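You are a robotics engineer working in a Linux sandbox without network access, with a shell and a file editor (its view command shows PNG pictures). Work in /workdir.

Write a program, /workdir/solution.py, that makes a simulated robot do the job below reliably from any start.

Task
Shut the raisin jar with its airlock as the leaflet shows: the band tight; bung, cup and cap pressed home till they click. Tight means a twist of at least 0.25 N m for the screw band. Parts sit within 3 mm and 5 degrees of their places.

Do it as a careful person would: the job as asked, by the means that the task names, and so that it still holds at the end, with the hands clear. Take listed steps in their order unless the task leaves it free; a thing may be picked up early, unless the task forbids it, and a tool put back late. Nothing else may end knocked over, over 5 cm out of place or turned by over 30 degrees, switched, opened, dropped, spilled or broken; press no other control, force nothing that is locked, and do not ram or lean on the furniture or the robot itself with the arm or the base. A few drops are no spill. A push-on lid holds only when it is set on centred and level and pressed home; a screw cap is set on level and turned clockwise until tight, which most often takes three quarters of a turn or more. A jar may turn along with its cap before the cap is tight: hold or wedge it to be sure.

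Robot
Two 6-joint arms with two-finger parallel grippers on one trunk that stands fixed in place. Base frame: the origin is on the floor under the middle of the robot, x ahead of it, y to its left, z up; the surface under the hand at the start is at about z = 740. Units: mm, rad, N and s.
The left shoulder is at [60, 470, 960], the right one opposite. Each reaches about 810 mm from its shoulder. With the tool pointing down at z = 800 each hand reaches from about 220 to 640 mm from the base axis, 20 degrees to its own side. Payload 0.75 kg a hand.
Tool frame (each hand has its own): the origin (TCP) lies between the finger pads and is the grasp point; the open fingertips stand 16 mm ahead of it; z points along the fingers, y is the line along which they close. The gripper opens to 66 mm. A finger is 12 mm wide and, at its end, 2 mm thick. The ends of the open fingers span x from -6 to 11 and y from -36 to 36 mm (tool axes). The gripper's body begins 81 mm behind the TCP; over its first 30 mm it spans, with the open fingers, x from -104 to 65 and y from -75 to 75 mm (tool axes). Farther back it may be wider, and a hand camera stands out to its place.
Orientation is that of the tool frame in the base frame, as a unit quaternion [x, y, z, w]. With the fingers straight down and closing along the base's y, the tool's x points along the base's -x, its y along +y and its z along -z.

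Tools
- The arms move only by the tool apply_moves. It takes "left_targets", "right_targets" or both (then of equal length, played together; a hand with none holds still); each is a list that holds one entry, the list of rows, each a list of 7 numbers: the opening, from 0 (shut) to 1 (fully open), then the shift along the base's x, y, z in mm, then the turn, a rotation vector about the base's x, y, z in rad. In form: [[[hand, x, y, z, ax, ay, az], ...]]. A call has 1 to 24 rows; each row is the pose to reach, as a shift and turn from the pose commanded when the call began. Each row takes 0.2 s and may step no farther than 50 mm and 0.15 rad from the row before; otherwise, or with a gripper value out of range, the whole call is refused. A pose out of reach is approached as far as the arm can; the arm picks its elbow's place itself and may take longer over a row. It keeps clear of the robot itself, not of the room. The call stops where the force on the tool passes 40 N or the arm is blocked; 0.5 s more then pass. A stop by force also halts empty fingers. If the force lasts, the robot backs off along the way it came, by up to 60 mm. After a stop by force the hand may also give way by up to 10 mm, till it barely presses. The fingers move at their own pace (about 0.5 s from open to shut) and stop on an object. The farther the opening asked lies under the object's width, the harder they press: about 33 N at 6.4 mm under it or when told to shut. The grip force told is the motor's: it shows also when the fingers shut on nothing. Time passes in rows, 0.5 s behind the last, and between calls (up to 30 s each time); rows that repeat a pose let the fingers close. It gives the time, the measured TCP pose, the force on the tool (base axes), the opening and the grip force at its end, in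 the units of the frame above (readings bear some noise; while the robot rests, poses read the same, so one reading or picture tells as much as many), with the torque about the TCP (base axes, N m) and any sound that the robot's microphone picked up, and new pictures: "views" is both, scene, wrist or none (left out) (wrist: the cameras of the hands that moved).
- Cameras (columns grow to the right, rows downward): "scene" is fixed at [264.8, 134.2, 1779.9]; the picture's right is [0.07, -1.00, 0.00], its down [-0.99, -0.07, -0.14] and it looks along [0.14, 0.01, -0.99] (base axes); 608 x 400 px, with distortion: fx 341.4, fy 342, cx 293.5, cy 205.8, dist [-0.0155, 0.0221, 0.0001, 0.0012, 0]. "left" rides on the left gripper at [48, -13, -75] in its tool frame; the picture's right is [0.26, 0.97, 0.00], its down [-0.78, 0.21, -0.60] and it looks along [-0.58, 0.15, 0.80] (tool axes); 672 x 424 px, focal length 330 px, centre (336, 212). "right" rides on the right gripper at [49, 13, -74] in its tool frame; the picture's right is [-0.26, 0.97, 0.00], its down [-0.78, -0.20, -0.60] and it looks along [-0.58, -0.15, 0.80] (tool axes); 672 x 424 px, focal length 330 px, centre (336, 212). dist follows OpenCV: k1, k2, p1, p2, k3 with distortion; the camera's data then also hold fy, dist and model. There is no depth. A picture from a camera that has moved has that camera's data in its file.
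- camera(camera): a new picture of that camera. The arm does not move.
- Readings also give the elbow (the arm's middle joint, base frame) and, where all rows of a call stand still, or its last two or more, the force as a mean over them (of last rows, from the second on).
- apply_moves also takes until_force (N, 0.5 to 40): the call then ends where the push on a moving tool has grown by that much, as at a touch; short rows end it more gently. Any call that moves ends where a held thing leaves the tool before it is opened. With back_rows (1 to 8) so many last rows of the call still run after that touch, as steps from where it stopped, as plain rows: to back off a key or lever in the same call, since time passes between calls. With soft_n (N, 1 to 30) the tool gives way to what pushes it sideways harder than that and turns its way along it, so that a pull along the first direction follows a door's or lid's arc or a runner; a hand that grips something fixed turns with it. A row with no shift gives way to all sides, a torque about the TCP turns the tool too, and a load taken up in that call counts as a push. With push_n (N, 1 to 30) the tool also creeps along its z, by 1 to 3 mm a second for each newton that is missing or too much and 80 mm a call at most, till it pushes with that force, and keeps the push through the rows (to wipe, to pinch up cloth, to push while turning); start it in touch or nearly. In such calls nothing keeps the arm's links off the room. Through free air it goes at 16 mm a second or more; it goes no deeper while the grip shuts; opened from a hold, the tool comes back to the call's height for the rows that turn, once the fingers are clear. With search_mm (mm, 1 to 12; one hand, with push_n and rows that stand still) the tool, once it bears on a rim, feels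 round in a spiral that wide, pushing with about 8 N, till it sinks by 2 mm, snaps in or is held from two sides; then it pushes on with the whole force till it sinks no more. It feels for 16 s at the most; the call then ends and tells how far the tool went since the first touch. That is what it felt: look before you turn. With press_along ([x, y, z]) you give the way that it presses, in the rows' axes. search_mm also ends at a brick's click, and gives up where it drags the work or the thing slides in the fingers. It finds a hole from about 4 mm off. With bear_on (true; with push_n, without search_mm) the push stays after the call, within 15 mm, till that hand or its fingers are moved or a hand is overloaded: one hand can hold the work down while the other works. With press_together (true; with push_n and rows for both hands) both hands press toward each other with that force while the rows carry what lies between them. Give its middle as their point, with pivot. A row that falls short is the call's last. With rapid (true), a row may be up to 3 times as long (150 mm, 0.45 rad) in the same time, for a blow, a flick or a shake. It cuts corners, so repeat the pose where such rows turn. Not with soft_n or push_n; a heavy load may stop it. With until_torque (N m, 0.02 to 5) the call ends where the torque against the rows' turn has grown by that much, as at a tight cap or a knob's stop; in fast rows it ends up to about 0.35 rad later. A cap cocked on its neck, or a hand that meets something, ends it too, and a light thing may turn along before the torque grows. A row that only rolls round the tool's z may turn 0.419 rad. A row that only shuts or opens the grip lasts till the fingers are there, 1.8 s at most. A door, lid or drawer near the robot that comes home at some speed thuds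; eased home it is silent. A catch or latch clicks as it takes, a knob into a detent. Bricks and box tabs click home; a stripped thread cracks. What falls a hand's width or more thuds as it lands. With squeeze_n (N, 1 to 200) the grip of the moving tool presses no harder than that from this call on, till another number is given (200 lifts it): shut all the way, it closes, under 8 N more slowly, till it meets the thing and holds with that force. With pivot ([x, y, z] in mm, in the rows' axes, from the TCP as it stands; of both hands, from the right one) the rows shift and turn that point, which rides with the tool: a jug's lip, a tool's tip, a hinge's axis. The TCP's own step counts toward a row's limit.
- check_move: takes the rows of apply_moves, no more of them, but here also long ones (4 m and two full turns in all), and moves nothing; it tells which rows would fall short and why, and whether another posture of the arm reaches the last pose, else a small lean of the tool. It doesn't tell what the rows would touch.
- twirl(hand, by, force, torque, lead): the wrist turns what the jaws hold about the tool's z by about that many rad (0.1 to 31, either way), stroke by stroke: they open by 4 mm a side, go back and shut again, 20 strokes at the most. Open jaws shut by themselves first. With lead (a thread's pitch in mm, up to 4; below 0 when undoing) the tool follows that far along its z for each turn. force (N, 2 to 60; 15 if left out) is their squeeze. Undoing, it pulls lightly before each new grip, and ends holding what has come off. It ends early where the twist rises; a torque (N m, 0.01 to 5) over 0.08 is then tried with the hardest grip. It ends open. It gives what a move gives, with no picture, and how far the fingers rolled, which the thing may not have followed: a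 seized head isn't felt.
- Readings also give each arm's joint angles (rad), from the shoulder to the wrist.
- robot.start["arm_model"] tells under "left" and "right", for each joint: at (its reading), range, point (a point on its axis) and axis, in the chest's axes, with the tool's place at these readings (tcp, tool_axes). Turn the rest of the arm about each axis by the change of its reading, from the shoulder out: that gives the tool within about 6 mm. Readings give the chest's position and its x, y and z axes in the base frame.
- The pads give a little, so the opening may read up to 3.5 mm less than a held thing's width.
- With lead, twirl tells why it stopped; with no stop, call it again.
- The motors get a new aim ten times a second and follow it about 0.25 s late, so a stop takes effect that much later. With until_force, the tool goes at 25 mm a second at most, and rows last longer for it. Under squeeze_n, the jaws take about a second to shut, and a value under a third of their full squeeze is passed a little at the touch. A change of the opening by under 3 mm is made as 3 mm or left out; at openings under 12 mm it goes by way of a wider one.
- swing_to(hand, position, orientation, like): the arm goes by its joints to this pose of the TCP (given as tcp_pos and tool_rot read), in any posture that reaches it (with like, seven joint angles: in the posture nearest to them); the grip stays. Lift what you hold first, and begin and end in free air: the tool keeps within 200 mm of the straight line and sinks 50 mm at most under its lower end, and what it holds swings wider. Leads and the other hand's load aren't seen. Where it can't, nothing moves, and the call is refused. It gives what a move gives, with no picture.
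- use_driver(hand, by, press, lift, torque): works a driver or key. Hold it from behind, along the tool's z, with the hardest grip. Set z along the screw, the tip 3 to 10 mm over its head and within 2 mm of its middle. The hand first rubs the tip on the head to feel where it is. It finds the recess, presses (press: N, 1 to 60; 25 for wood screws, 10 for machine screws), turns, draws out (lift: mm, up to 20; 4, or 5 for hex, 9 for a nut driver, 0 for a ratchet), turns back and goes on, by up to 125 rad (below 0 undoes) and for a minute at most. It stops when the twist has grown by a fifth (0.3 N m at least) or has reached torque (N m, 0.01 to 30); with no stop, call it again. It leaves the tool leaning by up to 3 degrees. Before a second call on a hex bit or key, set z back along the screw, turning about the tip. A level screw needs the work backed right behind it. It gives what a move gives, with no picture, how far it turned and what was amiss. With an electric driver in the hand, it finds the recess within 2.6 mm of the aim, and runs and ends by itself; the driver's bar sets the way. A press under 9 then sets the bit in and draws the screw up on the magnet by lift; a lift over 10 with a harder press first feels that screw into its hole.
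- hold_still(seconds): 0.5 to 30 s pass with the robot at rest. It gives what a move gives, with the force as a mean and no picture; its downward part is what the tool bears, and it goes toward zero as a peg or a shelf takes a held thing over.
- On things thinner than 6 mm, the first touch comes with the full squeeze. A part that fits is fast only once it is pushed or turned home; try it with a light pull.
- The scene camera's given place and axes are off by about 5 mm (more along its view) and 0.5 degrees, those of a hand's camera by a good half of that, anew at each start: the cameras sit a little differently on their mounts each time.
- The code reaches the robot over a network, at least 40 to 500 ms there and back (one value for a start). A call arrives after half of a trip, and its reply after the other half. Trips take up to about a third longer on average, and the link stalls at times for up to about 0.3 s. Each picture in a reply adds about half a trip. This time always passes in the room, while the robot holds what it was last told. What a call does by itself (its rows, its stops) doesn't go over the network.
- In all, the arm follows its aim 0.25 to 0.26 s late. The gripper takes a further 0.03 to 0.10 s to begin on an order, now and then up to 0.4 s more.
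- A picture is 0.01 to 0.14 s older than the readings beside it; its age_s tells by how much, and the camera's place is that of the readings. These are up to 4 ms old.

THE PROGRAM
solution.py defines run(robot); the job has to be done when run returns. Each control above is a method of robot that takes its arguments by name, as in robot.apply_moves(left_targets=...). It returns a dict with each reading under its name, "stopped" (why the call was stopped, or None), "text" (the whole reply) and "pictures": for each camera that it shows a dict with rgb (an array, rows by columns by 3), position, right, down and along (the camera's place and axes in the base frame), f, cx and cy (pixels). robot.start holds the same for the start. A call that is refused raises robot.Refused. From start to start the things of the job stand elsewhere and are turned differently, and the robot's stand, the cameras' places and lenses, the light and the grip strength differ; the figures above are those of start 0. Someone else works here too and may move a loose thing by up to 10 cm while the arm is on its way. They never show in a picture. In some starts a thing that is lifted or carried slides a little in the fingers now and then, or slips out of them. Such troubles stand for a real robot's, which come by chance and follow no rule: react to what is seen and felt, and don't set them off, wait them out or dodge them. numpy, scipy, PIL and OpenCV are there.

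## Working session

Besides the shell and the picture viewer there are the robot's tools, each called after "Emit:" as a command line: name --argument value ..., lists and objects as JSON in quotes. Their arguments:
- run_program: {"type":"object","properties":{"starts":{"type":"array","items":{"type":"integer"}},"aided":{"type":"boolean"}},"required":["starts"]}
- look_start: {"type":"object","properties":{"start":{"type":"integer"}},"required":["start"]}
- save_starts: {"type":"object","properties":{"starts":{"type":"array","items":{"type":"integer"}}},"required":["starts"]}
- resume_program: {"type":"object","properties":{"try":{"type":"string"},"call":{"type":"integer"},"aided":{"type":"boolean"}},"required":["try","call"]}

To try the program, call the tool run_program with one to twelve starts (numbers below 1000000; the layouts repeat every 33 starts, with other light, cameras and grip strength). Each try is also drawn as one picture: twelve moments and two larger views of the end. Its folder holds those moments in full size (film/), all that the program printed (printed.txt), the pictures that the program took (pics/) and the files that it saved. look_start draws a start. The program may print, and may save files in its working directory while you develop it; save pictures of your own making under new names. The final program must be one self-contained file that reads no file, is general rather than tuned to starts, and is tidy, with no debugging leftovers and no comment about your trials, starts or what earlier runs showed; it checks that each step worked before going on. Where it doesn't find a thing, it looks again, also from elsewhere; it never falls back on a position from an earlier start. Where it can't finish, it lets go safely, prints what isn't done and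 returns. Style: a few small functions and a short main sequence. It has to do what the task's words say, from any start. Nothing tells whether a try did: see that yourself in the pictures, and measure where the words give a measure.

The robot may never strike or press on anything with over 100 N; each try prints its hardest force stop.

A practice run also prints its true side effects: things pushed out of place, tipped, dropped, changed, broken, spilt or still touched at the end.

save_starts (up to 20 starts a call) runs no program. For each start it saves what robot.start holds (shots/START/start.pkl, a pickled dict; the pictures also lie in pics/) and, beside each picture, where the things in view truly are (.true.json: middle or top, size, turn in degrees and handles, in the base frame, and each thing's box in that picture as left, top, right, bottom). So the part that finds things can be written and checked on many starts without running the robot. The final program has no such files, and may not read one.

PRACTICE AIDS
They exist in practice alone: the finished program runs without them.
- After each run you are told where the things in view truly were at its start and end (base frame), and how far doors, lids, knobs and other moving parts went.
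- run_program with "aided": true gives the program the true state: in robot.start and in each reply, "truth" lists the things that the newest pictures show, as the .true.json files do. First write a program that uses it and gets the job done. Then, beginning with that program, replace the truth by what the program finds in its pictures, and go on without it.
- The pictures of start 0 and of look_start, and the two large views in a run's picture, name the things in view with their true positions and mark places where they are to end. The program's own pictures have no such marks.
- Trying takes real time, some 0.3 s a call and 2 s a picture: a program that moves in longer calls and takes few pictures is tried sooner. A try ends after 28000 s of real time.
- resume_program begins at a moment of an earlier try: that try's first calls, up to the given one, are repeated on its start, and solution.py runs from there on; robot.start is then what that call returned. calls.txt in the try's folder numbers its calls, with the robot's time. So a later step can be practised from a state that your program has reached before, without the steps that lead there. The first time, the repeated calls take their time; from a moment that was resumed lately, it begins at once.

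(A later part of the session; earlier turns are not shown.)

```bash
cd /workdir && cat src/h_bench.py src/i_grasp.py
```

```text
def lying(name, place, heading, up=UP):
    """The pose of a part that rests at this place on the table."""
    stem = unit(np.cross(rz(heading)[:, 1], up))
    return Pose(place + 52 * stem + 16 * up, -stem) if name == 'cup' else Pose(place, up)


def centre(name, pose):
    return np.r_[(pose.pos + 52 * pose.axis * (name == 'cup'))[:2], TABLE]


def top_of(mounted):
    """The height of the jar with these parts on it."""
    return max([118] + [PARTS[n].seat + PARTS[n].tubes[-1][3] for n in mounted])


def distance(side, places):
    return np.linalg.norm((places - SHOULDER[side])[..., :2], axis=-1)


def from_line(places, a, b):
    """How far places lie from the stretch between a and b."""
    t = np.clip(((places - a) * (b - a)).sum(-1) / (((b - a) ** 2).sum(-1) + 1e-9), 0, 1)
    return np.linalg.norm(places - a - t[..., None] * (b - a), axis=-1)


class Bench:
    """What is known of the table: where things lie, what is on the jar, and where the top is bare."""
    PLACES = table_grid((170, 780), (-420, 440), 3)
    CELLS = table_grid((130, 820), (-470, 490), 8)

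    def __init__(self, robot):
        self.robot, self.hands = robot, [Hand(robot, side) for side in SHOULDER]
        self.things, self.mounted, self.site, self.first, self.nudged = {}, [], None, None, False
        self.misses, self.tried, self.doubts = {name: [] for name in PARTS}, [], 0

    @property
    def screwer(self):
        return min(self.hands, key=lambda hand: distance(hand.side, self.things['jar'].pos))

    @property
    def clicked(self):
        return any(hand.clicked for hand in self.hands)

    def park(self):
        for hand in self.hands:
            if np.linalg.norm(hand.pos - hand.rest[0]) > 40:
                travel(hand, *hand.rest, self.posts())
                hand.swing(*hand.rest)

    def survey(self):
        """Find everything that is still on the table. What else is seen there is clutter."""
        view = View(self.robot.camera(camera='scene')['pictures']['scene'])
        self.first = self.first or view
        changed = cv2.dilate(np.uint8(cv2.blur(abs(view.tints - self.first.tints).max(2), (3, 3)) > .1), np.ones((5, 5)))
        taken = view.at(bare(view.tints) * view.open, view.project(self.CELLS)) < .2
        for name in self.loose():
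            self.stirred = view.at(changed | (view.open == 0), view.project(self.PLACES + UP * 8)) > 0
            self.notice(view, name)
            pose, top = self.things[name], top_of(self.mounted) if name == 'jar' else PARTS[name].height
            shade = view.eye + (centre(name, pose) + UP * top - view.eye) * (view.eye[2] - TABLE) / (view.eye[2] - TABLE - top)
            taken &= from_line(self.CELLS, centre(name, pose), shade) > PARTS[name].radius + 14
            if name == 'jar':
                view.cover(pose.pos + np.vstack([circle(26, 40), circle(28, 130), circle(14, top)]))
        self.clutter = self.CELLS[taken]

    def loose(self):
        return [name for name in PARTS if name not in self.mounted]

    def doubt(self, name):
        """A part that is twice not seen on the jar has to be looked for on the table again."""
        self.doubts += 1
        if self.doubts % 2 == 0:
            self.mounted.remove(name)

    def supposing(self, mounted, **places):
        other = copy(self)
        other.things, other.mounted = {**self.things, **{name: Pose(place) for name, place in places.items()}}, mounted
        return other

    def notice(self, view, name, least=0.):
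        """Look for a thing in a picture: rather where it was or something has changed, and not where a close look has missed it twice."""
        known, looks, weights = self.things.get(name), [PARTS[name]], np.ones(len(self.PLACES))
        if known:
            weights = np.where(self.stirred | (np.linalg.norm(self.PLACES - centre(name, known), axis=1) < 25), 1, .5 if self.misses[name] else .2)
            for other in set(self.loose()) - {name}:
                weights[np.linalg.norm(self.PLACES - centre(other, self.things[other]), axis=1) < 18] *= .5
        if len(self.misses[name]) > 1:
            weights *= cKDTree(self.misses[name]).query(self.PLACES, 2)[0][:, 1] > 18
        if name == 'jar':
            lids = [PARTS[lid] for lid in ('weight', 'seal', 'disc', 'band') if lid in self.mounted]
            looks += [looks[0]._replace(colour=lid.colour, gloss=lid.gloss, patches=[(r, z + lid.seat) for r, z in lid.patches]) for lid in lids]
        finds = [spot(view, look, self.PLACES, weights, circle(33, 70) if name == 'jar' else None) for look in looks[-2:]]
        score, place, heading = max(finds, key=lambda find: find[0])
        if score > least or not known:
            pose = lying(name, place, heading)
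            if known and name == 'cup' and np.linalg.norm(place - centre(name, known)) < 25 and known.quality > 1:
                pose = lying(name, place, np.arctan2(-known.axis[1], -known.axis[0]))
                score = 2
            self.things[name] = pose._replace(quality=score)

    def posts(self, but=None):
        """What stands in the way, as upright posts (x, y, radius, top)."""
        rows, top = [], top_of(self.mounted)
        for name in set(self.loose()) & set(self.things) - {but}:
            pose = self.things[name]
            if name == 'jar':
                tiers = [(0, 41, 98), (0, 31, min(top, 133)), (0, 20, top)]
            else:
                tiers = [(10, 9, 24), (38, 17, 32), (64, 17, 32)] if name == 'cup' else [(0, PARTS[name].radius, PARTS[name].tubes[-1][3])]
            rows += [[*(pose.pos + z * pose.axis)[:2], r, TABLE + h] for z, r, h in tiers]
        if but:
            near = np.linalg.norm(self.clutter - centre(but, self.things[but]), axis=1) < min(PARTS[but].radius + 45, 70)
            rows += [[x, y, 3, TABLE + 18] for x, y, _ in self.clutter[near]]
        return np.array(rows + [[0, 0, 1, 0]])

    def room(self, places, ignore=()):
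        """How far each place lies from the nearest thing on the table, but for those named."""
        gaps = [np.linalg.norm(places - centre(n, self.things[n]), axis=1) - PARTS[n].radius for n in self.loose() if n not in ignore]
        return np.min(gaps + [cKDTree(self.clutter).query(places)[0]], 0)


Grip = namedtuple('Grip', 'height width opening release squeeze point', defaults=(0, 0, 0, 0, (2, 0, 14)))
GRIPS = {'jar': Grip(111, 53.3, 66, 66, 200), 'weight': Grip(16, 14.6, 40, 24, 20), 'seal': Grip(4.5, 7.6, 24, 15, 15, (2, -22.5, 14)),
         'disc': Grip(15, 24.9, 46, 40, 20), 'band': Grip(10, 60.2, 66, 66, 200, (0, 0, 14)), 'bung': Grip(16, 22.5, 46, 40, 10),
         'cup': Grip(48, 30, 54, 46, 15, (2, 0, 9)), 'bell': Grip(24, 18.5, 40, 26, 15), 'cap': Grip(6, 37, 60, 54, 15),
         'block': Grip(13, 47.5, 66, 60, 20)}
BY_MOUTH, BY_STEM = GRIPS['cup']._replace(height=66), Grip(13, 11, 30, 26, 15, (2.6, 0, 11))
Grasp = namedtuple('Grasp', 'hand grip rot held')
SPINS = np.radians(np.arange(0, 360, 15))


def shape_of(bench, name):
    return jar_shape(bench.mounted) if name == 'jar' else Shape(PARTS[name].tubes)


def grip_point(hand, grip):
    return grip.point * np.array([1, -hand.mirror, 1])


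def grip_at(hand, grip, pose, R):
    """Where the TCP has to be to grip a part so. Beside a lying part the lower fingertip stays off the table."""
    p = pose.pos + grip.height * pose.axis - R @ grip_point(hand, grip)
    if abs(pose.axis[2]) < .5:
        tips = np.array([(x, y * (grip.opening / 2 + 2.6), 16) for x in (-2.2, 7.5) for y in (-1, 1)]) @ R.T + p
        p = p + hand.up * max(0, -14 - ((tips - pose.pos) @ hand.up).min())
    return p


def squared(hand, grip, pose):
    """The pose, in the tool's frame, that a part takes when the fingers shut on it."""
    middle, axis = pose.pos + grip.height * pose.axis, unit(pose.axis * [1, 0, 1])
    middle[1] = grip_point(hand, grip)[1]
    return Pose(middle - grip.height * axis, axis)


def hover_at(hand, grip, pose, R):
    """Where the TCP has to be for the camera to have a good view of a part."""
    return pose.pos + (grip.height - 5) * pose.axis - R @ (grip_point(hand, grip) + [-8, 0, 52])


def tool_turns(name, pose):
    """The grips and turns of the tool that could take a part: (how awkward, grip, turn)."""
    tilts = np.radians([0, 8, 16, 24, 32, 39, 45, 50, 55, -8, -16, -24])
    if name != 'cup':
        return [(6 * abs(tilt) * (1 + (tilt < 0)), GRIPS[name], tool_rot(spin, tilt)) for tilt in tilts for spin in SPINS]
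    heading, turns = np.arctan2(-pose.axis[1], -pose.axis[0]), []
    for R in (tool_rot(heading + flip + skew, tilt) for tilt in tilts for flip in (0, np.pi) for skew in (0, -.26, .26)):
        lean, skew = R[:, 2] @ pose.axis, R[:, 1] @ pose.axis
        for roll in np.arange(-6, 7) * .15:
            awkward, rolled = 4 * abs(lean) + 4 * abs(roll) + 10 * abs(skew), turn(roll * pose.axis) @ R
            if abs(roll) < .5:
                turns += [(awkward + 30 * roll ** 2 + extra, grip, rolled) for extra, grip in ((0, GRIPS['cup']), (4, BY_MOUTH))]
            if lean > -.15:
                turns.append((awkward + 6, BY_STEM, rolled))
    return turns


def grasps(bench, name):
    """The ways to take a part off the table, the easiest first, and those that have failed later."""
    pose, posts, queue = bench.things[name], bench.posts(name), []
    for awkward, grip, R in tool_turns(name, pose):
        for hand in bench.hands:
            if distance(hand.side, pose.pos + grip.height * pose.axis - (HAND + 10) * R[:, 2]) < 630:
                heappush(queue, (awkward + .008 * distance(hand.side, bench.things['jar'].pos), len(queue), Grasp(hand, grip, R, None)))
    while queue:
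        cost, i, (hand, grip, R, held) = heappop(queue)
        if held:
            yield Grasp(hand, grip, R, held)
            continue
        p = grip_at(hand, grip, pose, R)
        cost += pose_cost(hand.side, p, R, grip.opening, posts) + 2 * sum(g.hand is hand and np.trace(g.rot.T @ R) > 2.85 for g in bench.tried)
        if cost < np.inf and (cost := cost + pose_cost(hand.side, hover_at(hand, grip, pose, R), R, grip.opening, posts, 15) / 2) < np.inf:
            heappush(queue, (cost, i, Grasp(hand, grip, R, squared(hand, grip, Pose(R.T @ (pose.pos - p), R.T @ pose.axis)))))


def kinds(grasps):
    """The first grasp of each kind: by one hand, with one grip and one lean."""
    seen = set()
    for grasp in grasps:
        kind = grasp.hand.side, grasp.grip, *grasp.held.axis.round(1)
        if kind not in seen:
            seen.add(kind)
            yield grasp


def best_spin(hand, held, R, target, width, posts, above=30):
    """The tool's best turn about the vertical for bringing the held part to the target, or None."""
    turns = [rz(spin) @ R for spin in SPINS]
    costs = [pose_cost(hand.side, target - R @ held.pos, R, width, posts, above) for R in turns]
    return turns[np.argmin(costs)] if min(costs) < np.inf else None


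def sight(bench, hand, name):
    """The part's pose as the hand's camera sees it near its known place."""
    view, known, shape = hand.look(), bench.things[name], shape_of(bench, name)
    guesses, lean = [hand.expect(centre(name, known), PARTS[name].height)], .055 if PARTS[name].radius > 19 else .03
    if name == 'cup':
        heading, lean = np.arctan2(known.axis[1], known.axis[0]), (.03, .03, .06)
        guesses = [lying(name, guesses[0].pos, heading + flip + off, hand.up) for flip in (0, np.pi) for off in (-.2, 0, .2)]
    pose = max((fit(view, shape, guess, (15, 15, 7), lean) for guess in guesses), key=lambda pose: pose.quality * len(outline(view, shape, pose)[0]))
    if pose.quality < .22:
        bench.misses[name].append(centre(name, known))
        raise Setback(f'the {name} is not where it seemed to be')
    if name != 'cup' and PARTS[name].radius > 19:
        hand.learn(pose)
    return pose


def check(hand, name, shape, pose, off):
    """See a thing again that was seen a moment ago."""
    pose = fit(hand.look(), shape, pose, off, .02)
    if pose.quality < .16:
        raise Setback(f'the {name} is no longer there')
    return pose


def reach_for(bench, hand, name, grip, pose, R, back):
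    """Bring the open fingers round the part from so far back, and give its pose as last seen."""
    shape = shape_of(bench, name)
    for _ in range(3):
        hand.settle(grip_at(hand, grip, pose, R) + back, R, 1.2, 2)
        pose = check(hand, name, shape, pose, 4)
        error = grip_at(hand, grip, pose, hand.rot) - hand.pos
        if np.linalg.norm(np.cross(error, unit(back))) < 1.8:
            break
    if hand.advance(error, 6) > 2.5:
        raise Setback(f'the fingers met something by the {name}')
    return check(hand, name, shape, pose, 1.5)


def holds(hand, grip):
    return abs(hand.width - grip.width) < 4


def shut_on(hand, name, grip):
    hand.jaws(0, squeeze_n=grip.squeeze)
    if not holds(hand, grip):
        hand.jaws(grip.opening)
        raise Setback(f'the fingers missed the {name}')


def pick(bench, name, grasp):
    """Take hold of a part that is on the table."""
    hand, grip, known = grasp.hand, grasp.grip, bench.things[name]
    hand.jaws(grip.opening)
    R = between(UP, hand.up_at(known.pos)) @ grasp.rot
    over = hover_at(hand, grip, known, R)
    travel(hand, over, R, bench.posts())
    hand.settle(over, R, 3, 1)
    pose = sight(bench, hand, name)
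    if name == 'cup':
        if pose.axis @ known.axis < .9:
            bench.things[name] = lying(name, centre(name, known), np.arctan2(-pose.axis[1], -pose.axis[0]))._replace(quality=2)
            raise Setback('the cup lies another way')
        R = between(known.axis, pose.axis) @ grasp.rot
    R = raised(hand.side, grip_at(hand, grip, pose, R), R, most=.16)[1]
    back = -26 * R[:, 2] if name == 'cup' else hand.up * (24 if name == 'band' else 13)
    bench.tried.append(grasp)
    pose = hand.local(reach_for(bench, hand, name, grip, pose, R, back))
    shut_on(hand, name, grip)
    hand.held, hand.grasp, bench.tried = (name, squared(hand, grip, pose)), grasp, []


def lower(hand, depth):
    """Go straight down by so much, or till the hand meets something."""
    hand.advance(-hand.up * depth)


def let_go(hand):
    hand.jaws(hand.grasp.grip.release)
    hand.held = None
    hand.shift(hand.up * 60)


def carry(bench, hand, R, target):
    """Lift the held part and bring it to the target, turned so."""
    name, held = hand.held
    hand.shift(hand.up * 45)
    travel(hand, target - R @ held.pos, R, bench.posts(name))
    hand.settle(target - R @ held.pos, R, 3, 1)
    if not holds(hand, hand.grasp.grip):
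        raise Setback(f'the {name} slipped out of the fingers')


def handy_places(bench, name, site):
    """Free places for a part, clear of the jar's way to its site and in easy reach from there, the handiest first."""
    places, side = table_grid((200, 640), (-400, 400), 20), min(SHOULDER, key=lambda side: distance(side, site))
    radius, way = PARTS[name].radius, np.linalg.norm(places - centre(name, bench.things[name]), axis=1)
    room, lane = bench.room(places, [name]) - radius, from_line(places, bench.things['jar'].pos, site) - radius
    cost = way + 4 * np.maximum(distance(side, places) - 550, 0) + 10 * np.maximum(35 - room, 0) + 5 * np.maximum(115 - lane, 0)
    good = (room > 15) & (lane > 75) & (way > 50) & (distance(side, places) > 280)
    return places[good][np.argsort(cost[good])]


def landing(bench, name, grasp, places):
    """The first of the places where a part held so can be put down: (the tool's turn, the part's position) or None."""
    level, posts = between(grasp.rot[:, 1], unit(grasp.rot[:, 1] * [1, 1, 0])) @ grasp.rot, bench.posts(name)
    middle = grasp.held.pos + 52 * (name == 'cup') * grasp.held.axis
    for place in places[distance(grasp.hand.side, places) < 580 + 200 * np.hypot(*level[:2, 2])][:40]:
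        place = place + 16 * (name == 'cup') * UP
        R = best_spin(grasp.hand, Pose(middle), level, place, grasp.grip.release, posts)
        if R is not None:
            return R, place + R @ (grasp.held.pos - middle)


def put_down(bench, hand, R, target):
    name, held = hand.held
    carry(bench, hand, R, target + UP * 25)
    lower(hand, 50)
    bench.things[name] = Pose(target, R @ held.axis, 2)
    let_go(hand)


def slide(bench, name, grasp, place):
    """Move a thing to a place without turning it."""
    hand, way = grasp.hand, place - bench.things[name].pos
    pick(bench, name, grasp)
    for by in hand.up * 38, between(UP, hand.up) @ way, hand.up * -15:
        hand.shift(by, 8)
    lower(hand, 50)
    bench.things[name] = Pose(place)
    let_go(hand)


def hold_for(bench, name, place, holds):
    """The first of these grasps by which a thing can be slid to the place, or None."""
    return next((g for g in holds if pose_cost(g.hand.side, place - g.rot @ g.held.pos, g.rot, JAWS, bench.posts(name)) < np.inf), None)


def make_way(bench, name, site):
    """Move what keeps the hands from a part. The block may only go a little way, and only once."""
    for other in set(bench.loose()) - {name, 'jar', 'block'}:
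        if any(grasps(bench.supposing(bench.mounted, **{other: np.zeros(3)}), name)) and any(grasps(bench, other)):
            return set_aside(bench, other, site)
    places, holds = bench.things['block'].pos + circle(38, n=8), list(kinds(grasps(bench, 'block')))
    for place in [] if bench.nudged else places[bench.room(places, ['block']) > 32]:
        if (grasp := hold_for(bench, 'block', place, holds)) and any(grasps(bench.supposing(bench.mounted, block=place), name)):
            slide(bench, 'block', grasp, place)
            bench.nudged = True
            return
    raise Setback(f'the {name} cannot be reached')


def set_aside(bench, name, site):
    """Move a part to a handy place."""
    places = handy_places(bench, name, site)
    if not any(grasps(bench, name)):
        return make_way(bench, name, site)
    for grasp in kinds(grasps(bench, name)):
        if way := landing(bench, name, grasp, places):
            pick(bench, name, grasp)
            return put_down(bench, grasp.hand, *way)
    raise Setback(f'there is no place for the {name}')
```

```bash
cd /workdir && cat src/j_steps.py; cat harness.py build.sh lg.sh
```

```text
def blocked(bench, site):
    """The parts that could not be taken in their turn if the jar stood at this site."""
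    return {name for i, name in enumerate(ENTER) if name not in bench.mounted and not any(grasps(bench.supposing(list(ENTER)[:i], jar=site), name))}


def jar_site(bench):
    """Where the jar should stand, for a hand to work on it from straight above and get at every part: (place, grasp, parts in the way)."""
    jar, parts = bench.things['jar'].pos, set(bench.loose()) - {'jar'}
    places = np.vstack([jar, table_grid((260, 620), (-320, 320), 20)])
    cost, in_way, near = .012 * np.linalg.norm(places - jar, axis=1) + 3., {}, np.min([distance(s, places) for s in SHOULDER], 0)
    cost += 100 * ((bench.room(places, PARTS) < 55) | (near > 530)) + .015 * abs(near - 480)
    for name in parts:
        at, radius = centre(name, bench.things[name]), PARTS[name].radius
        in_way[name] = (from_line(at, jar, places) < radius + 52) | (np.linalg.norm(places - at, axis=1) < radius + 66)
        lean = np.min([np.maximum(distance(s, places) - 540, distance(s, at) - 585) for s in SHOULDER], 0)
        cost += in_way[name] * (100 if name == 'block' else 2.5) + (name != 'block') * np.clip(lean / 100, 0, 2) ** 2 / 2
        in_way[name][0] = False
    cost[0] = 0 if near[0] < 555 else 100
    holds, fixed, best = list(kinds(grasps(bench, 'jar'))), {n for n in parts - {'block'} if not any(grasps(bench, n))}, (100,)
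    for i in np.argsort(cost)[:40]:
        if cost[i] >= best[0]:
            break
        grasp = hold_for(bench, 'jar', places[i], holds)
        lane = {name for name in parts if in_way[name][i]}
        if (grasp or i == 0) and not lane & fixed:
            stuck = blocked(bench, places[i]) - lane
            best = min(best, (cost[i] + 2.5 * len(stuck) + 15 * len(stuck & fixed), i, grasp, sorted(lane | stuck - fixed)))
    if len(best) == 1:
        raise Setback('the jar cannot be brought into reach')
    return places[best[1]], best[2] if best[1] else None, best[3]


def bring_jar(bench):
    """Move the jar and the parts round it, as far as need be."""
    site, grasp, in_way = jar_site(bench)
    if in_way:
        set_aside(bench, in_way[0], site)
    elif grasp:
        slide(bench, 'jar', grasp, site)
    else:
        bench.site = site


def see_held(hand, view, slack):
    """The held part's pose. It can slide and turn between the fingers, by about `slack` mm."""
    name, held = hand.held
    pose = fit(view, Shape(PARTS[name].tubes), hand.world(held), (slack, .4 * slack + .4, slack), (.02 + .005 * slack, .02 + .01 * slack, .025), hand.rot)
    if pose.quality < .8 * held.quality and slack < 4:
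        return see_held(hand, view, 4)
    hand.held, view.solids = (name, hand.local(pose)), [(PARTS[name].tubes, pose)]
    return pose


def beside(bench, hand, R):
    """Hold the part beside the jar's mouth, in line with its axis, and see where the jar stands."""
    name, top = hand.held[0], top_of(bench.mounted)
    jar = hand.expect(bench.things['jar'].pos, top)
    for clear, slack, off, lean in ((28, 4, (15, 15, 6), .04), (14, 1, 4, .025), (14, 1, 4, .025)):
        held = hand.held[1]
        R = between(R @ held.axis, jar.axis) @ R
        targets = [jar.pos + (top + clear) * jar.axis + R[:, 1] * (aside * hand.mirror + held.pos[1]) * (name != 'cup') for aside in (52, -52)]
        target = max(targets, key=lambda target: min(.42, ik(hand.side, target - R @ held.pos, R)[2]))
        if slack > 1:
            carry(bench, hand, R, target)
        else:
            hand.settle(target - R @ held.pos, R, 2, 1)
        view = hand.look()
        pose, jar = see_held(hand, view, slack), fit(view, jar_shape(bench.mounted), jar, off, lean)
        if jar.quality < .22:
            raise Setback('the jar is not where it was')
        hand.learn(jar)
        if np.linalg.norm(np.cross(pose.axis, jar.axis)) < .022:
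            break
    return jar, R


def see_both(bench, hand, jar, off=3.):
    """The held part and the jar under it, from one picture."""
    view = hand.look()
    return see_held(hand, view, 1), fit(view, jar_shape(bench.mounted), jar, (off, off, off / 4 + 1.25), .012)


ENTER = dict(weight=92, seal=112, disc=115, band=112, bung=127, cup=132, bell=189, cap=200)
PLAY = dict(weight=12, seal=16, disc=12, band=9, bung=5, cup=6, bell=8, cap=4)


def insert(bench, hand, R):
    """Bring the held part over the jar, line it up by sight and lower it into its seat."""
    name, above = hand.held[0], top_of(bench.mounted) + 8
    for each in bench.hands:
        each.clicked = False
    jar, R = beside(bench, hand, R)
    for attempt in range(12):
        aside = rz(2.4 * attempt)[:, 0] * .55 * max(0, attempt - 1) ** .5
        for look in range(4):
            R = between(R @ hand.held[1].axis, jar.axis) @ R
            hand.settle(jar.pos + above * jar.axis + aside - R @ hand.held[1].pos, R, .7, 3)
            pose, jar = see_both(bench, hand, jar, 3 if attempt or look else 6.5)
            error = jar.pos + ENTER[name] * jar.axis + aside - pose.pos
            if np.linalg.norm(np.cross(error, jar.axis)) < 1:
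                break
        hand.advance(error - jar.axis * (name != 'bell') * 7)
        pose, jar = see_both(bench, hand, jar)
        if hand.clicked or (pose.pos - jar.pos) @ jar.axis - ENTER[name] < PLAY[name]:
            return
        hand.shift(hand.up * 25)
    raise Setback(f'the {name} does not go in')


def press(hand, forces):
    """Push straight down, harder each time, till something snaps in."""
    (p, R), start, before = hand.aim, hand.pos, hand.clicked
    for force in forces:
        here = p + hand.up * ((hand.pos - start) @ hand.up)
        hand.follow([hand.pressing(here, R, -force * hand.up)], step=2.5)
        if hand.clicked and not before:
            break
    hand.follow([(p + hand.up * ((hand.pos - start) @ hand.up + 7), R)], step=5)


def way_to_jar(bench, name):
    """A grasp by which a part can be taken and stood upright on the jar, and the tool's turn there; or None."""
    seat, posts = bench.things['jar'].pos + UP * (ENTER[name] + 15 * (name == 'weight')), bench.posts('jar')
    for grasp in kinds(grasps(bench, name)):
        if grasp.grip is not BY_STEM and (grasp.held.axis[0] > 0 if name == 'cup' else grasp.held.axis[2] < -.84):
            upright, far = between(grasp.rot @ grasp.held.axis, UP) @ grasp.rot, seat + 12 * rz(bearing(grasp.hand.side, seat))[:, 0]
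            R = best_spin(grasp.hand, grasp.held, upright, far, grasp.grip.release, posts + [*(far - seat)[:2], 0, 0], 50)
            if R is not None:
                return grasp, R


def mount(bench, name):
    """Take a part from the table and put it in its place on the jar."""
    way = way_to_jar(bench, name)
    if not way:
        return set_aside(bench, name, bench.things['jar'].pos)
    hand = way[0].hand
    pick(bench, name, way[0])
    insert(bench, hand, way[1])
    if name == 'band':
        press(hand, (10,))
    let_go(hand)
    bench.mounted.append(name)


def look_down(bench, name, roll=0.):
    """See the jar's topmost part from straight above: the hand, the part's pose, and the tool's turn."""
    hand, part, top = bench.screwer, PARTS[name], top_of(bench.mounted)
    jar = hand.expect(bench.things['jar'].pos, top)
    R = between(UP, jar.axis) @ tool_rot(bearing(hand.side, jar.pos)) @ rz(roll)
    over, R = raised(hand.side, jar.pos + (top + 46) * jar.axis, R)
    if np.linalg.norm(hand.pos - over) > 60:
        travel(hand, over, R, bench.posts())
    hand.follow(sweep(hand.side, hand.aim, (over + UP * 15, R)))
    hand.settle(over, R, 3, 1)
    view = hand.look()
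    if name in ('weight', 'cup', 'bell'):
        jar, ways = fit(view, jar_shape(bench.mounted), jar, (15, 15, 7), .04), [(2, .02), (5, .06)]
    else:
        ways = [((15, 15, 7), .06), ((12, 12, 5), .16)]
    for way in ways:
        pose = fit(view, Shape(part.tubes), Pose(jar.pos + part.seat * jar.axis, jar.axis), *way)
        if pose.quality > .33:
            break
    if pose.quality < .2 or not shows(view, name, pose):
        bench.doubt(name)
        raise Setback(f'the {name} is not to be seen on the jar')
    bench.things['jar'] = Pose(centre('jar', pose))
    return pose, R


def see_seated(bench, name):
    """Make sure that a part which only has to lie in its place does so."""
    bench.screwer.jaws(JAWS)
    look_down(bench, name)
    return True


def true_up(bench, name):
    """Centre the seal or the disc by shutting the fingers round it and the jar's neck, which is as wide, from two sides."""
    hand = bench.screwer
    hand.jaws(JAWS)
    for attempt in range(4):
        pose, R = look_down(bench, name)
        if attempt and np.linalg.norm(np.cross(pose.axis, hand.up)) < .045:
            return True
        reach_for(bench, hand, name, Grip(110 - PARTS[name].seat, point=(0, 0, 14)), pose, R, 26 * hand.up)
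        for roll in (0, 1.57):
            hand.follow([(hand.aim[0], R @ rz(roll))])
            hand.jaws(0, squeeze_n=12)
            hand.jaws(JAWS)
        hand.shift(hand.up * 45)
    raise Setback(f'the {name} does not lie level')


def stroke(hand):
    """Turn the gripped band clockwise, pressing the jar on the table: how far it went, and whether it is tight."""
    (p, R), start = hand.aim, hand.pos
    p1, R1 = hand.pressing(p, R, -21 * hand.up)
    hand.follow([(p1, R1)], step=3)
    for turned in np.arange(1, 10) * .6:
        hand.follow([(p1 - hand.up * .6 * turned, R1 @ rz(turned))])
        sunk, twist = (start - hand.pos) @ hand.up, hand.twist
        if twist > .42 or sunk > 10:
            break
    hand.follow([(p + hand.up * (7 - sunk), R @ rz(turned - .03))], step=5)
    return turned, twist > .42 and sunk < 13


def screw(bench, name):
    """Turn the band till it is tight, and still is when gripped anew."""
    hand = bench.screwer
    hand.jaws(JAWS)
    for attempt in range(14):
        band, R = look_down(bench, name, -2.7 + .1 * (attempt % 3))
        hand.learn(Pose(band.pos - 109 * band.axis, band.axis))
        reach_for(bench, hand, name, GRIPS[name]._replace(height=12), band, between(-R[:, 2], hand.up) @ R, 24 * hand.up)
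        shut_on(hand, name, GRIPS[name])
        turned, tight = stroke(hand)
        hand.jaws(JAWS)
        hand.shift(hand.up * 55)
        if tight and turned < 1:
            return True
    raise Setback('the band does not get tight')


def press_home(bench, name):
    """Press the topmost part down with the fingertips till it clicks."""
    hand, top = bench.screwer, PARTS[name].tubes[-1][3]
    hand.jaws(dict(bung=14, cup=16, cap=18)[name], squeeze_n=200)
    pose, R = look_down(bench, name)
    reach_for(bench, hand, name, Grip(top + 4, point=(2.6, 0, 16)), pose, R, 6 * hand.up)
    lower(hand, 14)
    press(hand, (8, 13, 18) if bench.clicked else (8, 13, 18, 22, 26, 29, 32))
    hand.shift(hand.up * 40)
    if not bench.clicked:
        raise Setback(f'the {name} does not click')
    return True


def look_around(bench, name):
    """Look for a thing with the hands' cameras, from two places each."""
    for hand in bench.hands:
        for x, heading in ((300, .5), (470, 1.4)):
            travel(hand, np.array([x, -230. * hand.mirror, 1010]), tool_rot(heading * hand.mirror), bench.posts())
            hand.jaws(JAWS)
            bench.notice(hand.look(), name, bench.things[name].quality)
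        bench.park()


def found(bench, name):
    if bench.things[name].quality < .25 or len(bench.misses[name]) > 1:
        look_around(bench, name)
    return bench.things[name].quality > .17


def clear_away(bench):
    """Put back what a setback has left in a hand, and take the hands out of the way."""
    for hand in bench.hands:
        if hand.held and not holds(hand, hand.grasp.grip):
            name, held = hand.held
            hand.held, bench.things[name] = None, Pose(centre(name, hand.world(held)))
            if name != 'jar' and np.linalg.norm(bench.things[name].pos - bench.things['jar'].pos) < 35:
                bench.mounted.append(name)
        elif hand.held and hand.held[0] in ('jar', 'block'):
            lower(hand, 50)
            let_go(hand)
        elif hand.held:
            put_down(bench, hand, hand.grasp.rot, bench.things[hand.held[0]].pos)
        if not hand.opening:
            hand.jaws(hand.width + 10)
    bench.park()
    return True


def get_ready(bench):
    for hand in bench.hands:
        for roll in (0, .4, -.4):
            hand.swing(hand.rest[0], hand.rest[1] @ rz(roll))
            if hand.calibrate():
                break
    return True


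FINISH = dict(weight=see_seated, seal=true_up, disc=true_up, band=screw, bung=press_home, cup=press_home, bell=see_seated, cap=press_home)


def work_on(bench, name):
    """Look at the table and do the next thing that this part needs. True when it is on the jar and fast."""
    clear_away(bench)
    bench.survey()
    if not found(bench, 'jar'):
        raise Setback('the jar is not to be found')
    if name in bench.mounted:
        return FINISH[name](bench, name)
    if 'band' not in bench.mounted and (bench.site is None or np.linalg.norm(bench.site - bench.things['jar'].pos) > 30):
        bring_jar(bench)
    elif found(bench, name):
        mount(bench, name)
    else:
        bench.mounted.append(name)
        raise Setback(f'the {name} is not on the table')


def persist(step, bench, *names):
    """Repeat a step till it is done, or has gone wrong too often."""
    setbacks = 0
    for _ in range(24):
        try:
            if step(bench, *names):
                return True
        except (Setback, bench.robot.Refused) as why:
            print(why)
            setbacks += 1
            if setbacks > 7:
                break
    return False


def run(robot):
    bench, undone = Bench(robot), list(FINISH)
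    persist(get_ready, bench)
    while undone and persist(work_on, bench, undone[0]):
        undone.pop(0)
    persist(clear_away, bench)
    if undone:
        print('Not done:', ', '.join(undone))
"""dev only: records every call, replays a record, logs the solution's functions"""
import pickle, os, sys, time, traceback, numpy as np, cv2
from vis import NAME
np.set_printoptions(precision=1, suppress=True, linewidth=220)
class Done(BaseException): pass
def pack(r):
    r = dict(r); r['pictures'] = {k: dict(p, rgb=cv2.imencode('.png', p['rgb'], [cv2.IMWRITE_PNG_COMPRESSION, 1])[1]) for k, p in (r.get('pictures') or {}).items()}; return r
def unpack(r):
    r = dict(r); r['pictures'] = {k: dict(p, rgb=cv2.imdecode(p['rgb'], 1)) for k, p in r['pictures'].items()}; return r
def load(path):
    out = []
    with open(path, 'rb') as f:
        while True:
            try: out.append(pickle.load(f))
            except Exception: return out
class Proxy:
    def __init__(s, robot, tape=None, upto=0, strict=True):
        s.robot, s.n, s.tape, s.upto, s.T, s.strict = robot, 0, tape, upto, {}, strict
        s.Refused = robot.Refused if robot else type('Refused', (Exception,), {})
        s.start = unpack(tape[0][2]) if tape else robot.start
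        s.resumed = robot and not tape and 'left' not in (s.start.get('pictures') or {})
        if s.resumed:
            pics = {k: robot.camera(camera=k) for k in ('left', 'right', 'scene')}; s.start = robot.hold_still(seconds=.5)
            s.start['pictures'] = {k: r['pictures'][k] for k, r in pics.items()}; s.start['truth'] = [t for r in pics.values() for t in r.get('truth') or []]
        s.fits = open('fits.pkl' if robot else '/workdir/tmp/fits.pkl', 'wb')
        s.rec = open('tape.pkl', 'wb') if robot else None; s.out = open('out.txt', 'w') if robot else open('/workdir/tmp/out.txt', 'w'); s.keep('start', {}, s.start)
    def keep(s, name, k, r):
        if s.rec: pickle.dump((name, k, pack(r)), s.rec); s.rec.flush()
        for t in r.get('truth') or []: s.T[t['name']] = t
    def say(s, *a): print(f'[{s.n}]', *a, file=s.out, flush=True)
    def tr(s, n):
        t = s.T.get(NAME[n]); return f"<{n} {t['centre'][0]:.0f},{t['centre'][1]:.0f} z{t['foot_top_z'][0]:.0f}-{t['foot_top_z'][1]:.0f} yaw{t['yaw']:.0f} tilt{t['tilt']}>" if t else ''
    def __getattr__(s, name):
        def call(**k):
            s.n += 1
            if s.tape and s.n <= s.upto:
                if s.n >= len(s.tape): raise Done
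                n0, k0, r = s.tape[s.n]; r = unpack(r)
                if n0 != name or k0.keys() != k.keys(): s.say('DIVERGED', n0, name); raise Done
                for key in k:
                    if 'targets' in key and (np.shape(k0[key]) != np.shape(k[key]) or abs(np.array(k0[key]) - k[key]).max() > .3): s.say('differs')
            elif s.robot is None: raise Done
            else: r = getattr(s.robot, name)(**k)
            s.keep(name, k, r); return r
        return call
def watch(G, P):
    say = P.say; G['VIEWS'] = []
    def wrap(owner, name, after=None, before=None):
        f = owner[name] if isinstance(owner, dict) else getattr(owner, name)
        def g(*a, **k):
            if before: before(*a, **k)
            r = f(*a, **k)
            if after: after(r, *a, **k)
            return r
        owner.__setitem__(name, g) if isinstance(owner, dict) else setattr(owner, name, g)
    def named(shape):
        for n, p in G['PARTS'].items():
            if p.tubes and list(shape.tubes) == list(p.tubes): return n
        return 'jar'
    def fitted(r, view, shape, guess, reach, *a, **k):
        n = named(shape); top = 118 * (n == 'jar'); at = lambda p: p.pos + top * p.axis
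        say(f'  fit {n} r{np.max(reach)}', at(r), 'd', at(r) - at(guess), 'ax', np.degrees(r.axis[:2]) if r.axis[2] > .9 else r.axis.round(2).tolist(), f'q{r.quality:.2f}', P.tr(n))
        new = G.get('LAST') is not view; G['LAST'] = view; png = lambda im: cv2.imencode('.png', im, [cv2.IMWRITE_PNG_COMPRESSION, 1])[1]
        pickle.dump(dict(call=P.n, name=n, who=sys._getframe(2).f_code.co_name, shape=tuple(shape), guess=tuple(guess), args=(reach, *a), pose=tuple(r), solids=[(t, tuple(p)) for t, p in view.solids], truth=P.T.get(NAME[n]),
                         view=new and dict(rgb=png(view.rgb), open=png(view.open), eye=view.eye, axes=view.axes, f=view.f, mid=view.mid)), P.fits); P.fits.flush()
    def played(r, arm, poses, **how):
        extra = {k: v for k, v in r.items() if not k.startswith(('left', 'right', 'chest')) and k not in ('time_s', 'text', 'stopped', 'truth', 'pictures', 'stops so far')}
        who = sys._getframe(2).f_code.co_name; who2 = sys._getframe(3).f_code.co_name
        if how or r['stopped'] or extra or who2 in ('press', 'screw', 'stroke'):
            say(f"  {who}/{who2} t{r['time_s']}", arm.pos, 'aim', arm.aim[0], 'F', r[arm.side + '_force'], 'T', r[arm.side + '_torque'], f"w{arm.width} q5 {r[arm.side + '_joint angles'][-1]:.2f}", how or '', (r['stopped'] or '')[:90], extra or '')
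    def settled(r, arm, p, R, *a, **k): say("  settle err", arm.pos - p, f"{np.degrees(np.linalg.norm(G['rotvec'](arm.rot @ R.T))):.1f}deg")
    def surveyed(r, b, *a):
        say('survey', ' '.join(f"{n}:{p.quality:.2f}" + (f"({np.linalg.norm(G['centre'](n, p)[:2] - P.T[NAME[n]]['centre'][:2]):.0f})" if NAME[n] in P.T else '') for n, p in b.things.items() if n not in b.mounted), *[P.tr(n) for n in ['jar'] + b.mounted[-2:]])
    wrap(G, 'fit', fitted); wrap(G['Arm'], 'play', played); wrap(G['Arm'], 'settle', settled); wrap(G['Bench'], 'survey', surveyed)
    wrap(G['Hand'], 'calibrate', lambda r, h: say('calibrate', h.side, r, h.askew))
    wrap(G, 'pick', None, lambda b, n, g: say('PICK', n, g.grip.height, g.hand.side, 'q', np.round(G['ik'](g.hand.side, G['grip_at'](g.hand, g.grip, b.things[n], g.rot), g.rot), 2).tolist(), f'tilt {np.degrees(np.arccos(-g.rot[2, 2])):.0f} yz {np.degrees(g.rot[2, 1]):.0f} skew {np.degrees(g.rot[:, 1] @ b.things[n].axis):.0f}'))
    wrap(G, 'jar_site', lambda r, b: say('site', b.things['jar'].pos, '->', r[0], r[1] and r[1].hand.side, r[2]))
    def both(r, b, h, j, *a):
        pose, jar = r; n = h.held[0]; d = G['between'](jar.axis, G['UP']) @ (pose.pos + (G['PARTS'][n].tubes[-1][3] / 2) * pose.axis - jar.pos); t, tj = P.T.get(NAME[n]), P.T.get(NAME['jar'])
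        e = np.array(t['centre']) - tj['centre'] + [0, 0, 59] if t and tj else d * np.nan
        say(f'  BOTH {n} rel', d, 'true', e, 'err', G['rz'](-G['bearing'](h.side, h.pos)) @ (d - e), f"tilt {np.degrees(np.linalg.norm(np.cross(pose.axis, jar.axis))):.1f}/{t and t['tilt']} q {pose.quality:.2f} {jar.quality:.2f} z {h.pos[2]:.1f}")
    wrap(G, 'see_both', both)
    wrap(G['Arm'], 'advance', lambda r, h, by, *a: say(f'  ADV {sys._getframe(2).f_code.co_name} by', by, f'left {r:.1f}', 'at', h.pos))
    wrap(G, 'pick', lambda r, b, n, g: say('  held', g.hand.held[1].pos, np.degrees(g.hand.held[1].axis), g.hand.width))
    for f in ('insert', 'beside', 'screw', 'set_aside', 'press', 'let_go', 'stroke', 'true_up', 'press_home', 'see_seated', 'look_around'):
        if f in G: wrap(G, f, lambda r, *a, f=f, **k: f in ('press', 'screw', 'stroke') and say(f, '->', a[0].clicked if f == 'press' else r), lambda *a, f=f, **k: say(f.upper(), *[x for x in a if isinstance(x, str)]))
    def preload(r, b, robot):
        jar = np.array(P.T[NAME['jar']]['centre']); on = [n for n in ('weight', 'seal', 'disc', 'band', 'bung', 'cup', 'bell', 'cap') if NAME[n] not in P.T or P.T[NAME[n]]['centre'][2] > 825]
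        b.mounted = on; b.things['jar'] = G['Pose'](np.r_[jar[:2], 740])
        for n in on[:len(on) - int(os.path.exists('/workdir/tmp/back') and open('/workdir/tmp/back').read())]: del G['FINISH'][n]
        say('PRELOAD', on)
    if P.resumed or 'left_joint angles' in P.start and P.start['time_s'] > 20: wrap(G['Bench'], '__init__', preload)
    def looked(r, b, n, *a): say(f'  DOWN {n} tilt {np.degrees(np.linalg.norm(np.cross(r[0].axis, b.screwer.up))):.1f} q{r[0].quality:.2f} z{r[0].pos[2] - b.screwer.floor:.1f}', P.tr(n), P.tr('jar'))
    if 'look_down' in G: wrap(G, 'look_down', looked)
    wrap(G['Hand'], 'look', lambda r, h, *a, **k: sys._getframe(2).f_code.co_name == 'true_up' and say('  SHUT', P.tr(sys._getframe(2).f_locals['name']), P.tr('jar')))
    G['FINISH'].update({n: G[f.__name__] for n, f in G['FINISH'].items()})
    init = G['Setback'].__init__
    G['Setback'].__init__ = lambda s, why: (say('SETBACK', why), Exception.__init__(s, why))[1]
def drive(G, main, robot, resume=None):
    P = Proxy(robot, load(f'/workdir/runs/{resume[0]}/tape.pkl'), resume[1]) if resume else Proxy(robot)
    watch(G, P)
    try: main(P)
    except Done: pass
    except Exception: P.say(traceback.format_exc()); print(traceback.format_exc()[-600:])
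    P.say('END', *[P.tr(n) for n in NAME]); return P
#!/bin/bash
# build.sh final | dev | resume RUN CALL
cd /workdir; cat src/[a-z]_*.py > tmp/clean.py; cp tmp/clean.py solution.py
[ "$1" = final ] && exit
[ -f src/zz.py ] && cat src/zz.py >> solution.py
R=None; [ "$1" = resume ] && R="('$2', $3)"
cat >> solution.py <<F


import sys; sys.path.insert(0, '/workdir')
import harness
_run = run
def run(robot): harness.drive(globals(), _run, robot, $R)
F
#!/bin/bash
# lg.sh RUN [from-pattern] [egrep] : compact log
sed 's/{.until_force.: [0-9]*}//; s/stopped in row \([0-9]*\) ([a-z]* hand): \(.\{0,30\}\).*;/STOP\1 \2;/; s/stopped in row \([0-9]*\) ([a-z]* hand): \(.\{0,25\}\)[^{]*/STOP\1 \2/; s/  */ /g' /workdir/runs/$1/out.txt | awk "/${2:-.}/{f=1} f" | grep -E "${3:-PICK|BOTH|SETBACK|press -|stroke -|DOWN|SHUT|Trace|Error|END|site|SET_}" | cut -c1-${W:-170}
```

```bash
cd /workdir && W=200 ./lg.sh 026_start41 . "PICK|SETBACK|site|survey|fit|ADV|held|jaws|SET_" | head -60; ls runs/026_start41
```

```text
[5] survey jar:0.38(3) weight:0.72(2) seal:0.51(4) disc:0.86(4) band:0.67(3) bung:0.65(4) cup:0.65(13) bell:0.70(3) cap:0.92(3) block:0.55(3) <jar 625,129 z740-858 yaw-92 tilt0>
[5] site [626. 132. 740.] -> [340. 80. 740.] left ['disc']
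[5] SET_ASIDE disc
[5] PICK disc 15 left q [-0.58, 1.02, 1.08, -0.08, 0.92, 0.51] tilt 8 yz 0 skew 0
[9] fit disc r15 [512.1 163. 738.4] d [ 3.1 1. -1.6] ax [1.3 0. ] q0.53 <disc 513,160 z740-761 yaw-9 tilt0>
[11] fit disc r4 [513.3 163.3 738.3] d [ 1.3 0.2 -0.1] ax [1.3 0.1] q0.48 <disc 513,160 z740-761 yaw-9 tilt0>
[13] ADV reach_for by [ 1.4 -0.6 -13.2] left 0.0 at [511.9 165.2 766. ]
[14] fit disc r1.5 [513.7 163.2 738.1] d [ 0.3 -0. -0.1] ax [1.3 0.1] q0.44 <disc 513,160 z740-761 yaw-9 tilt0>
[15] jaws/shut_on t23.6 [512.7 164.8 765.9] aim [518. 163.5 773.7] F [-2.0, 0.6, 0.9] T [0.12, 0.04, 0.04] w25.2 q5 -0.52 {'squeeze_n': 20} 
[15] held [ 0.9 0. 27.8] [ -8.3 0. -56.7] 25.2
[25] ADV lower by [ -0.9 -0.1 -50. ] left 21.1 at [478.3 241.1 765.3]
[30] survey jar:0.39(3) weight:0.72(5) seal:0.50(4) disc:0.78(5) band:0.67(3) bung:0.65(4) cup:0.66(13) bell:0.70(3) cap:0.93(3) block:0.54(3) <jar 625,129 z740-858 yaw-92 tilt0>
[30] site [626. 132. 740.] -> [340. 80. 740.] left []
[30] PICK jar 111 left q [-0.54, 1.13, 0.58, 0.01, 1.01, -0.02] tilt 24 yz 0 skew 0
[34] fit jar r15 [627. 130.7 852.5] d [ 0.7 -1.3 -4.2] ax [ 2.3 -0.7] q0.32 <jar 625,129 z740-858 yaw-92 tilt0>
[37] fit jar r4 [627.6 131.5 853.3] d [0.6 0.8 0.8] ax [ 2.3 -0.7] q0.32 <jar 625,129 z740-858 yaw-92 tilt0>
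[40] fit jar r4 [627. 131.6 851.9] d [-0.6 0.2 -1.3] ax [ 2.5 -0.9] q0.34 <jar 625,129 z740-858 yaw-92 tilt0>
[43] ADV reach_for by [ 0.8 -0.4 -11.2] left 0.0 at [623.9 134.5 857.2]
[44] fit jar r1.5 [627.9 131.2 853.2] d [ 0.9 -0.5 1.2] ax [ 2.6 -0.9] q0.30 <jar 625,129 z740-858 yaw-92 tilt0>
[45] jaws/shut_on t72.2 [624.6 133.7 856.9] aim [627.9 135.6 867.1] F [1.9, -0.6, 4.0] T [0.04, -0.02, 0.11] w53.3 q5 0.01 {'squeeze_n': 200} 
[45] held [ 47.1 0. 112.2] [-24.6 -0. -51.7] 53.3
[63] ADV lower by [ -1.5 1.2 -50. ] left 21.5 at [340.5 89.7 857.2]
[69] survey jar:0.58(3) weight:0.76(2) seal:0.49(4) disc:0.75(3) band:0.68(3) bung:0.69(4) cup:0.68(13) bell:0.69(3) cap:0.93(3) block:0.57(3) <jar 341,81 z740-858 yaw-92 tilt0>
[69] site [338. 81. 740.] -> [338. 81. 740.] None []
[70] survey jar:0.58(3) weight:0.77(6) seal:0.49(4) disc:0.75(5) band:0.68(3) bung:0.69(4) cup:0.69(13) bell:0.70(3) cap:0.92(3) block:0.57(3) <jar 341,81 z740-858 yaw-92 tilt0>
[70] SET_ASIDE weight
[70] PICK weight 16 left q [-0.67, 1.31, 0.65, -0.14, 0.51, 0.21] tilt 39 yz 0 skew 0
[75] fit weight r15 [608.9 16.6 735.1] d [ 7.7 -1.8 -0.3] ax [ 0.4 -0.6] q0.42 <weight 606,13 z740-763 yaw5 tilt0>
[77] fit weight r4 [609.8 16.9 735.4] d [0.9 0.3 0.3] ax [ 0.2 -0.5] q0.38 <weight 606,13 z740-763 yaw5 tilt0>
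[80] fit weight r4 [609.7 17. 735.5] d [-0. 0.1 0.1] ax [ 0.1 -0.4] q0.37 <weight 606,13 z740-763 yaw5 tilt0>
[82] ADV reach_for by [ 0.2 -0.1 -13.4] left 0.0 at [604.1 23.1 764.3]
[83] fit weight r1.5 [610.1 16.8 736. ] d [ 0.3 -0.2 0.4] ax [ 0.2 -0.3] q0.31 <weight 606,13 z740-763 yaw5 tilt0>
[84] jaws/shut_on t132.5 [605.4 24.7 763.6] aim [610.9 21. 777.6] F [-7.8, 5.9, 2.9] T [-0.04, -0.04, 0.01] w0.0 q5 -0.21 {'squeeze_n': 20} 
[85] SETBACK the fingers missed the weight
[89] survey jar:0.59(3) weight:0.82(3) seal:0.48(4) disc:0.75(5) band:0.68(3) bung:0.69(4) cup:0.69(13) bell:0.70(3) cap:0.93(3) block:0.58(3) <jar 341,81 z740-858 yaw-92 tilt0>
[89] SET_ASIDE weight
[89] PICK weight 16 left q [-0.6, 1.39, 0.58, -0.81, 0.48, 1.05] tilt 50 yz 0 skew 0
[94] fit weight r15 [621.9 -1.6 739.5] d [ 5.2 -4.9 4.3] ax [-0.3 0. ] q0.39 <weight 619,1 z740-763 yaw18 tilt0>
[97] fit weight r4 [622.5 1.4 737.9] d [ 0.6 3. -1.6] ax [-0.3 0.2] q0.37 <weight 619,1 z740-763 yaw18 tilt0>
[99] fit weight r4 [622. 1.2 738.1] d [-0.5 -0.2 0.2] ax [-0.2 0.5] q0.37 <weight 619,1 z740-763 yaw18 tilt0>
[105] ADV reach_for by [ 0. -0.7 -13. ] left 1.9 at [616.9 11.9 765.9]
[106] fit weight r1.5 [622.4 0.8 738.8] d [ 0.4 -0.3 0.6] ax [-0.1 0.4] q0.33 <weight 619,1 z740-764 yaw18 tilt0>
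[107] jaws/shut_on t170.1 [614.1 12.7 762.9] aim [623.1 5.6 777.2] F [-3.5, 2.6, 1.2] T [-0.05, -0.08, 0.03] w0.0 q5 -0.97 {'squeeze_n': 20} 
[108] SETBACK the fingers missed the weight
[112] survey jar:0.58(0) weight:0.82(6) seal:0.46(4) disc:0.74(3) band:0.68(3) bung:0.70(4) cup:0.70(13) bell:0.69(3) cap:0.92(3) block:0.58(3) <jar 341,81 z740-858 yaw-92 tilt0>
[112] SET_ASIDE weight
[112] PICK weight 16 right q [0.72, 1.4, 0.53, -0.32, 0.46, 0.43] tilt 45 yz 0 skew 0
[117] fit weight r15 [631.1 -7. 739.9] d [ 5.1 2. -0.1] ax [-1.2 0. ] q0.47 <weight 629,-14 z740-763 yaw-3 tilt0>
[120] fit weight r4 [629. -7.6 740.4] d [-2. -0.6 0.5] ax [-1.2 -0.2] q0.41 <weight 629,-14 z740-763 yaw-3 tilt0>
[123] fit weight r4 [629. -7.5 740.3] d [-0. 0.1 -0.1] ax [-1.2 -0.2] q0.41 <weight 629,-14 z740-763 yaw-3 tilt0>
[124] ADV reach_for by [ -0.7 0.6 -13.5] left 0.0 at [617.8 -14.1 766.9]
[125] fit weight r1.5 [629.1 -7.4 740.6] d [0.1 0.1 0.3] ax [-1.3 -0.3] q0.34 <weight 629,-14 z740-763 yaw-3 tilt0>
[126] jaws/shut_on t205.6 [617.3 -13.7 765.7] aim [619.8 -6.8 782.3] F [-6.7, -8.7, 5.4] T [0.05, 0.03, -0.02] w0.0 q5 0.64 {'squeeze_n': 20} 
[127] SETBACK the fingers missed the weight
[131] survey jar:0.59(3) weight:0.78(4) seal:0.48(4) disc:0.74(3) band:0.69(3) bung:0.69(4) cup:0.69(13) bell:0.70(3) cap:0.93(3) block:0.58(3) <jar 341,81 z740-858 yaw-92 tilt0>
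[131] SET_ASIDE weight
[131] SETBACK the weight cannot be reached
[132] survey jar:0.58(3) weight:0.78(4) seal:0.49(4) disc:0.75(5) band:0.69(3) bung:0.67(4) cup:0.69(13) bell:0.69(3) cap:0.93(3) block:0.58(3) <jar 341,81 z740-858 yaw-92 tilt0>
[132] SET_ASIDE weight
[132] SETBACK the weight cannot be reached
calls.txt
film
film.png
fits.pkl
out.txt
pics
printed.txt
solution.py
tape.pkl
```

```bash
cd /workdir && python replay.py 026_start41:83,106,125 3 560 && cat replay.py | head -50
```

```text
ok
"""replay.py RUN:a,b,c ... [cols size] : draws the recorded fits into tmp/s.png"""
import sys
from lib import *
rest=[a for a in sys.argv[1:] if ':' not in a]; cols=int(rest[0]) if rest else 3; size=int(rest[1]) if len(rest)>1 else 130; ims=[]
if os.path.exists('tmp/s.png'): os.remove('tmp/s.png')
for a in sys.argv[1:]:
    if ':' in a:
        run,calls=a.split(':'); A=fits(run)
        for c in map(int,calls.split(',')):
            fs=[f for f in A if f.call==c]; fs=[max((f for f in fs if f.name==n),key=lambda f:f.pose.quality) for n in dict.fromkeys(f.name for f in fs)]
            im=crop(fs[0].v(),[outline(f.v(),f.shape,f.pose)[0] for f in fs],size,2,'',1); im=cv2.resize(im,(400,400),interpolation=cv2.INTER_AREA)
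            cv2.putText(im,f"{run[-7:]} {c} "+' '.join(f'{f.name}:{f.pose.quality:.2f}' for f in fs),(3,14),0,.45,(255,255,0)); ims.append(im)
grid(ims,'tmp/s.png',cols); print('ok')
```

View /workdir/tmp/s.png

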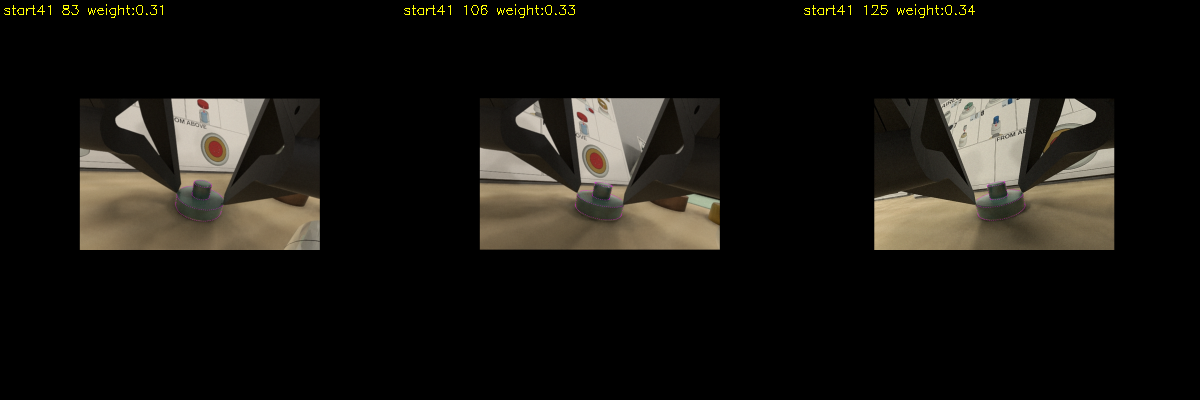

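```bash
cd /workdir && python replay.py 026_start41:83,106,125 3 100
```

```text
ok
```

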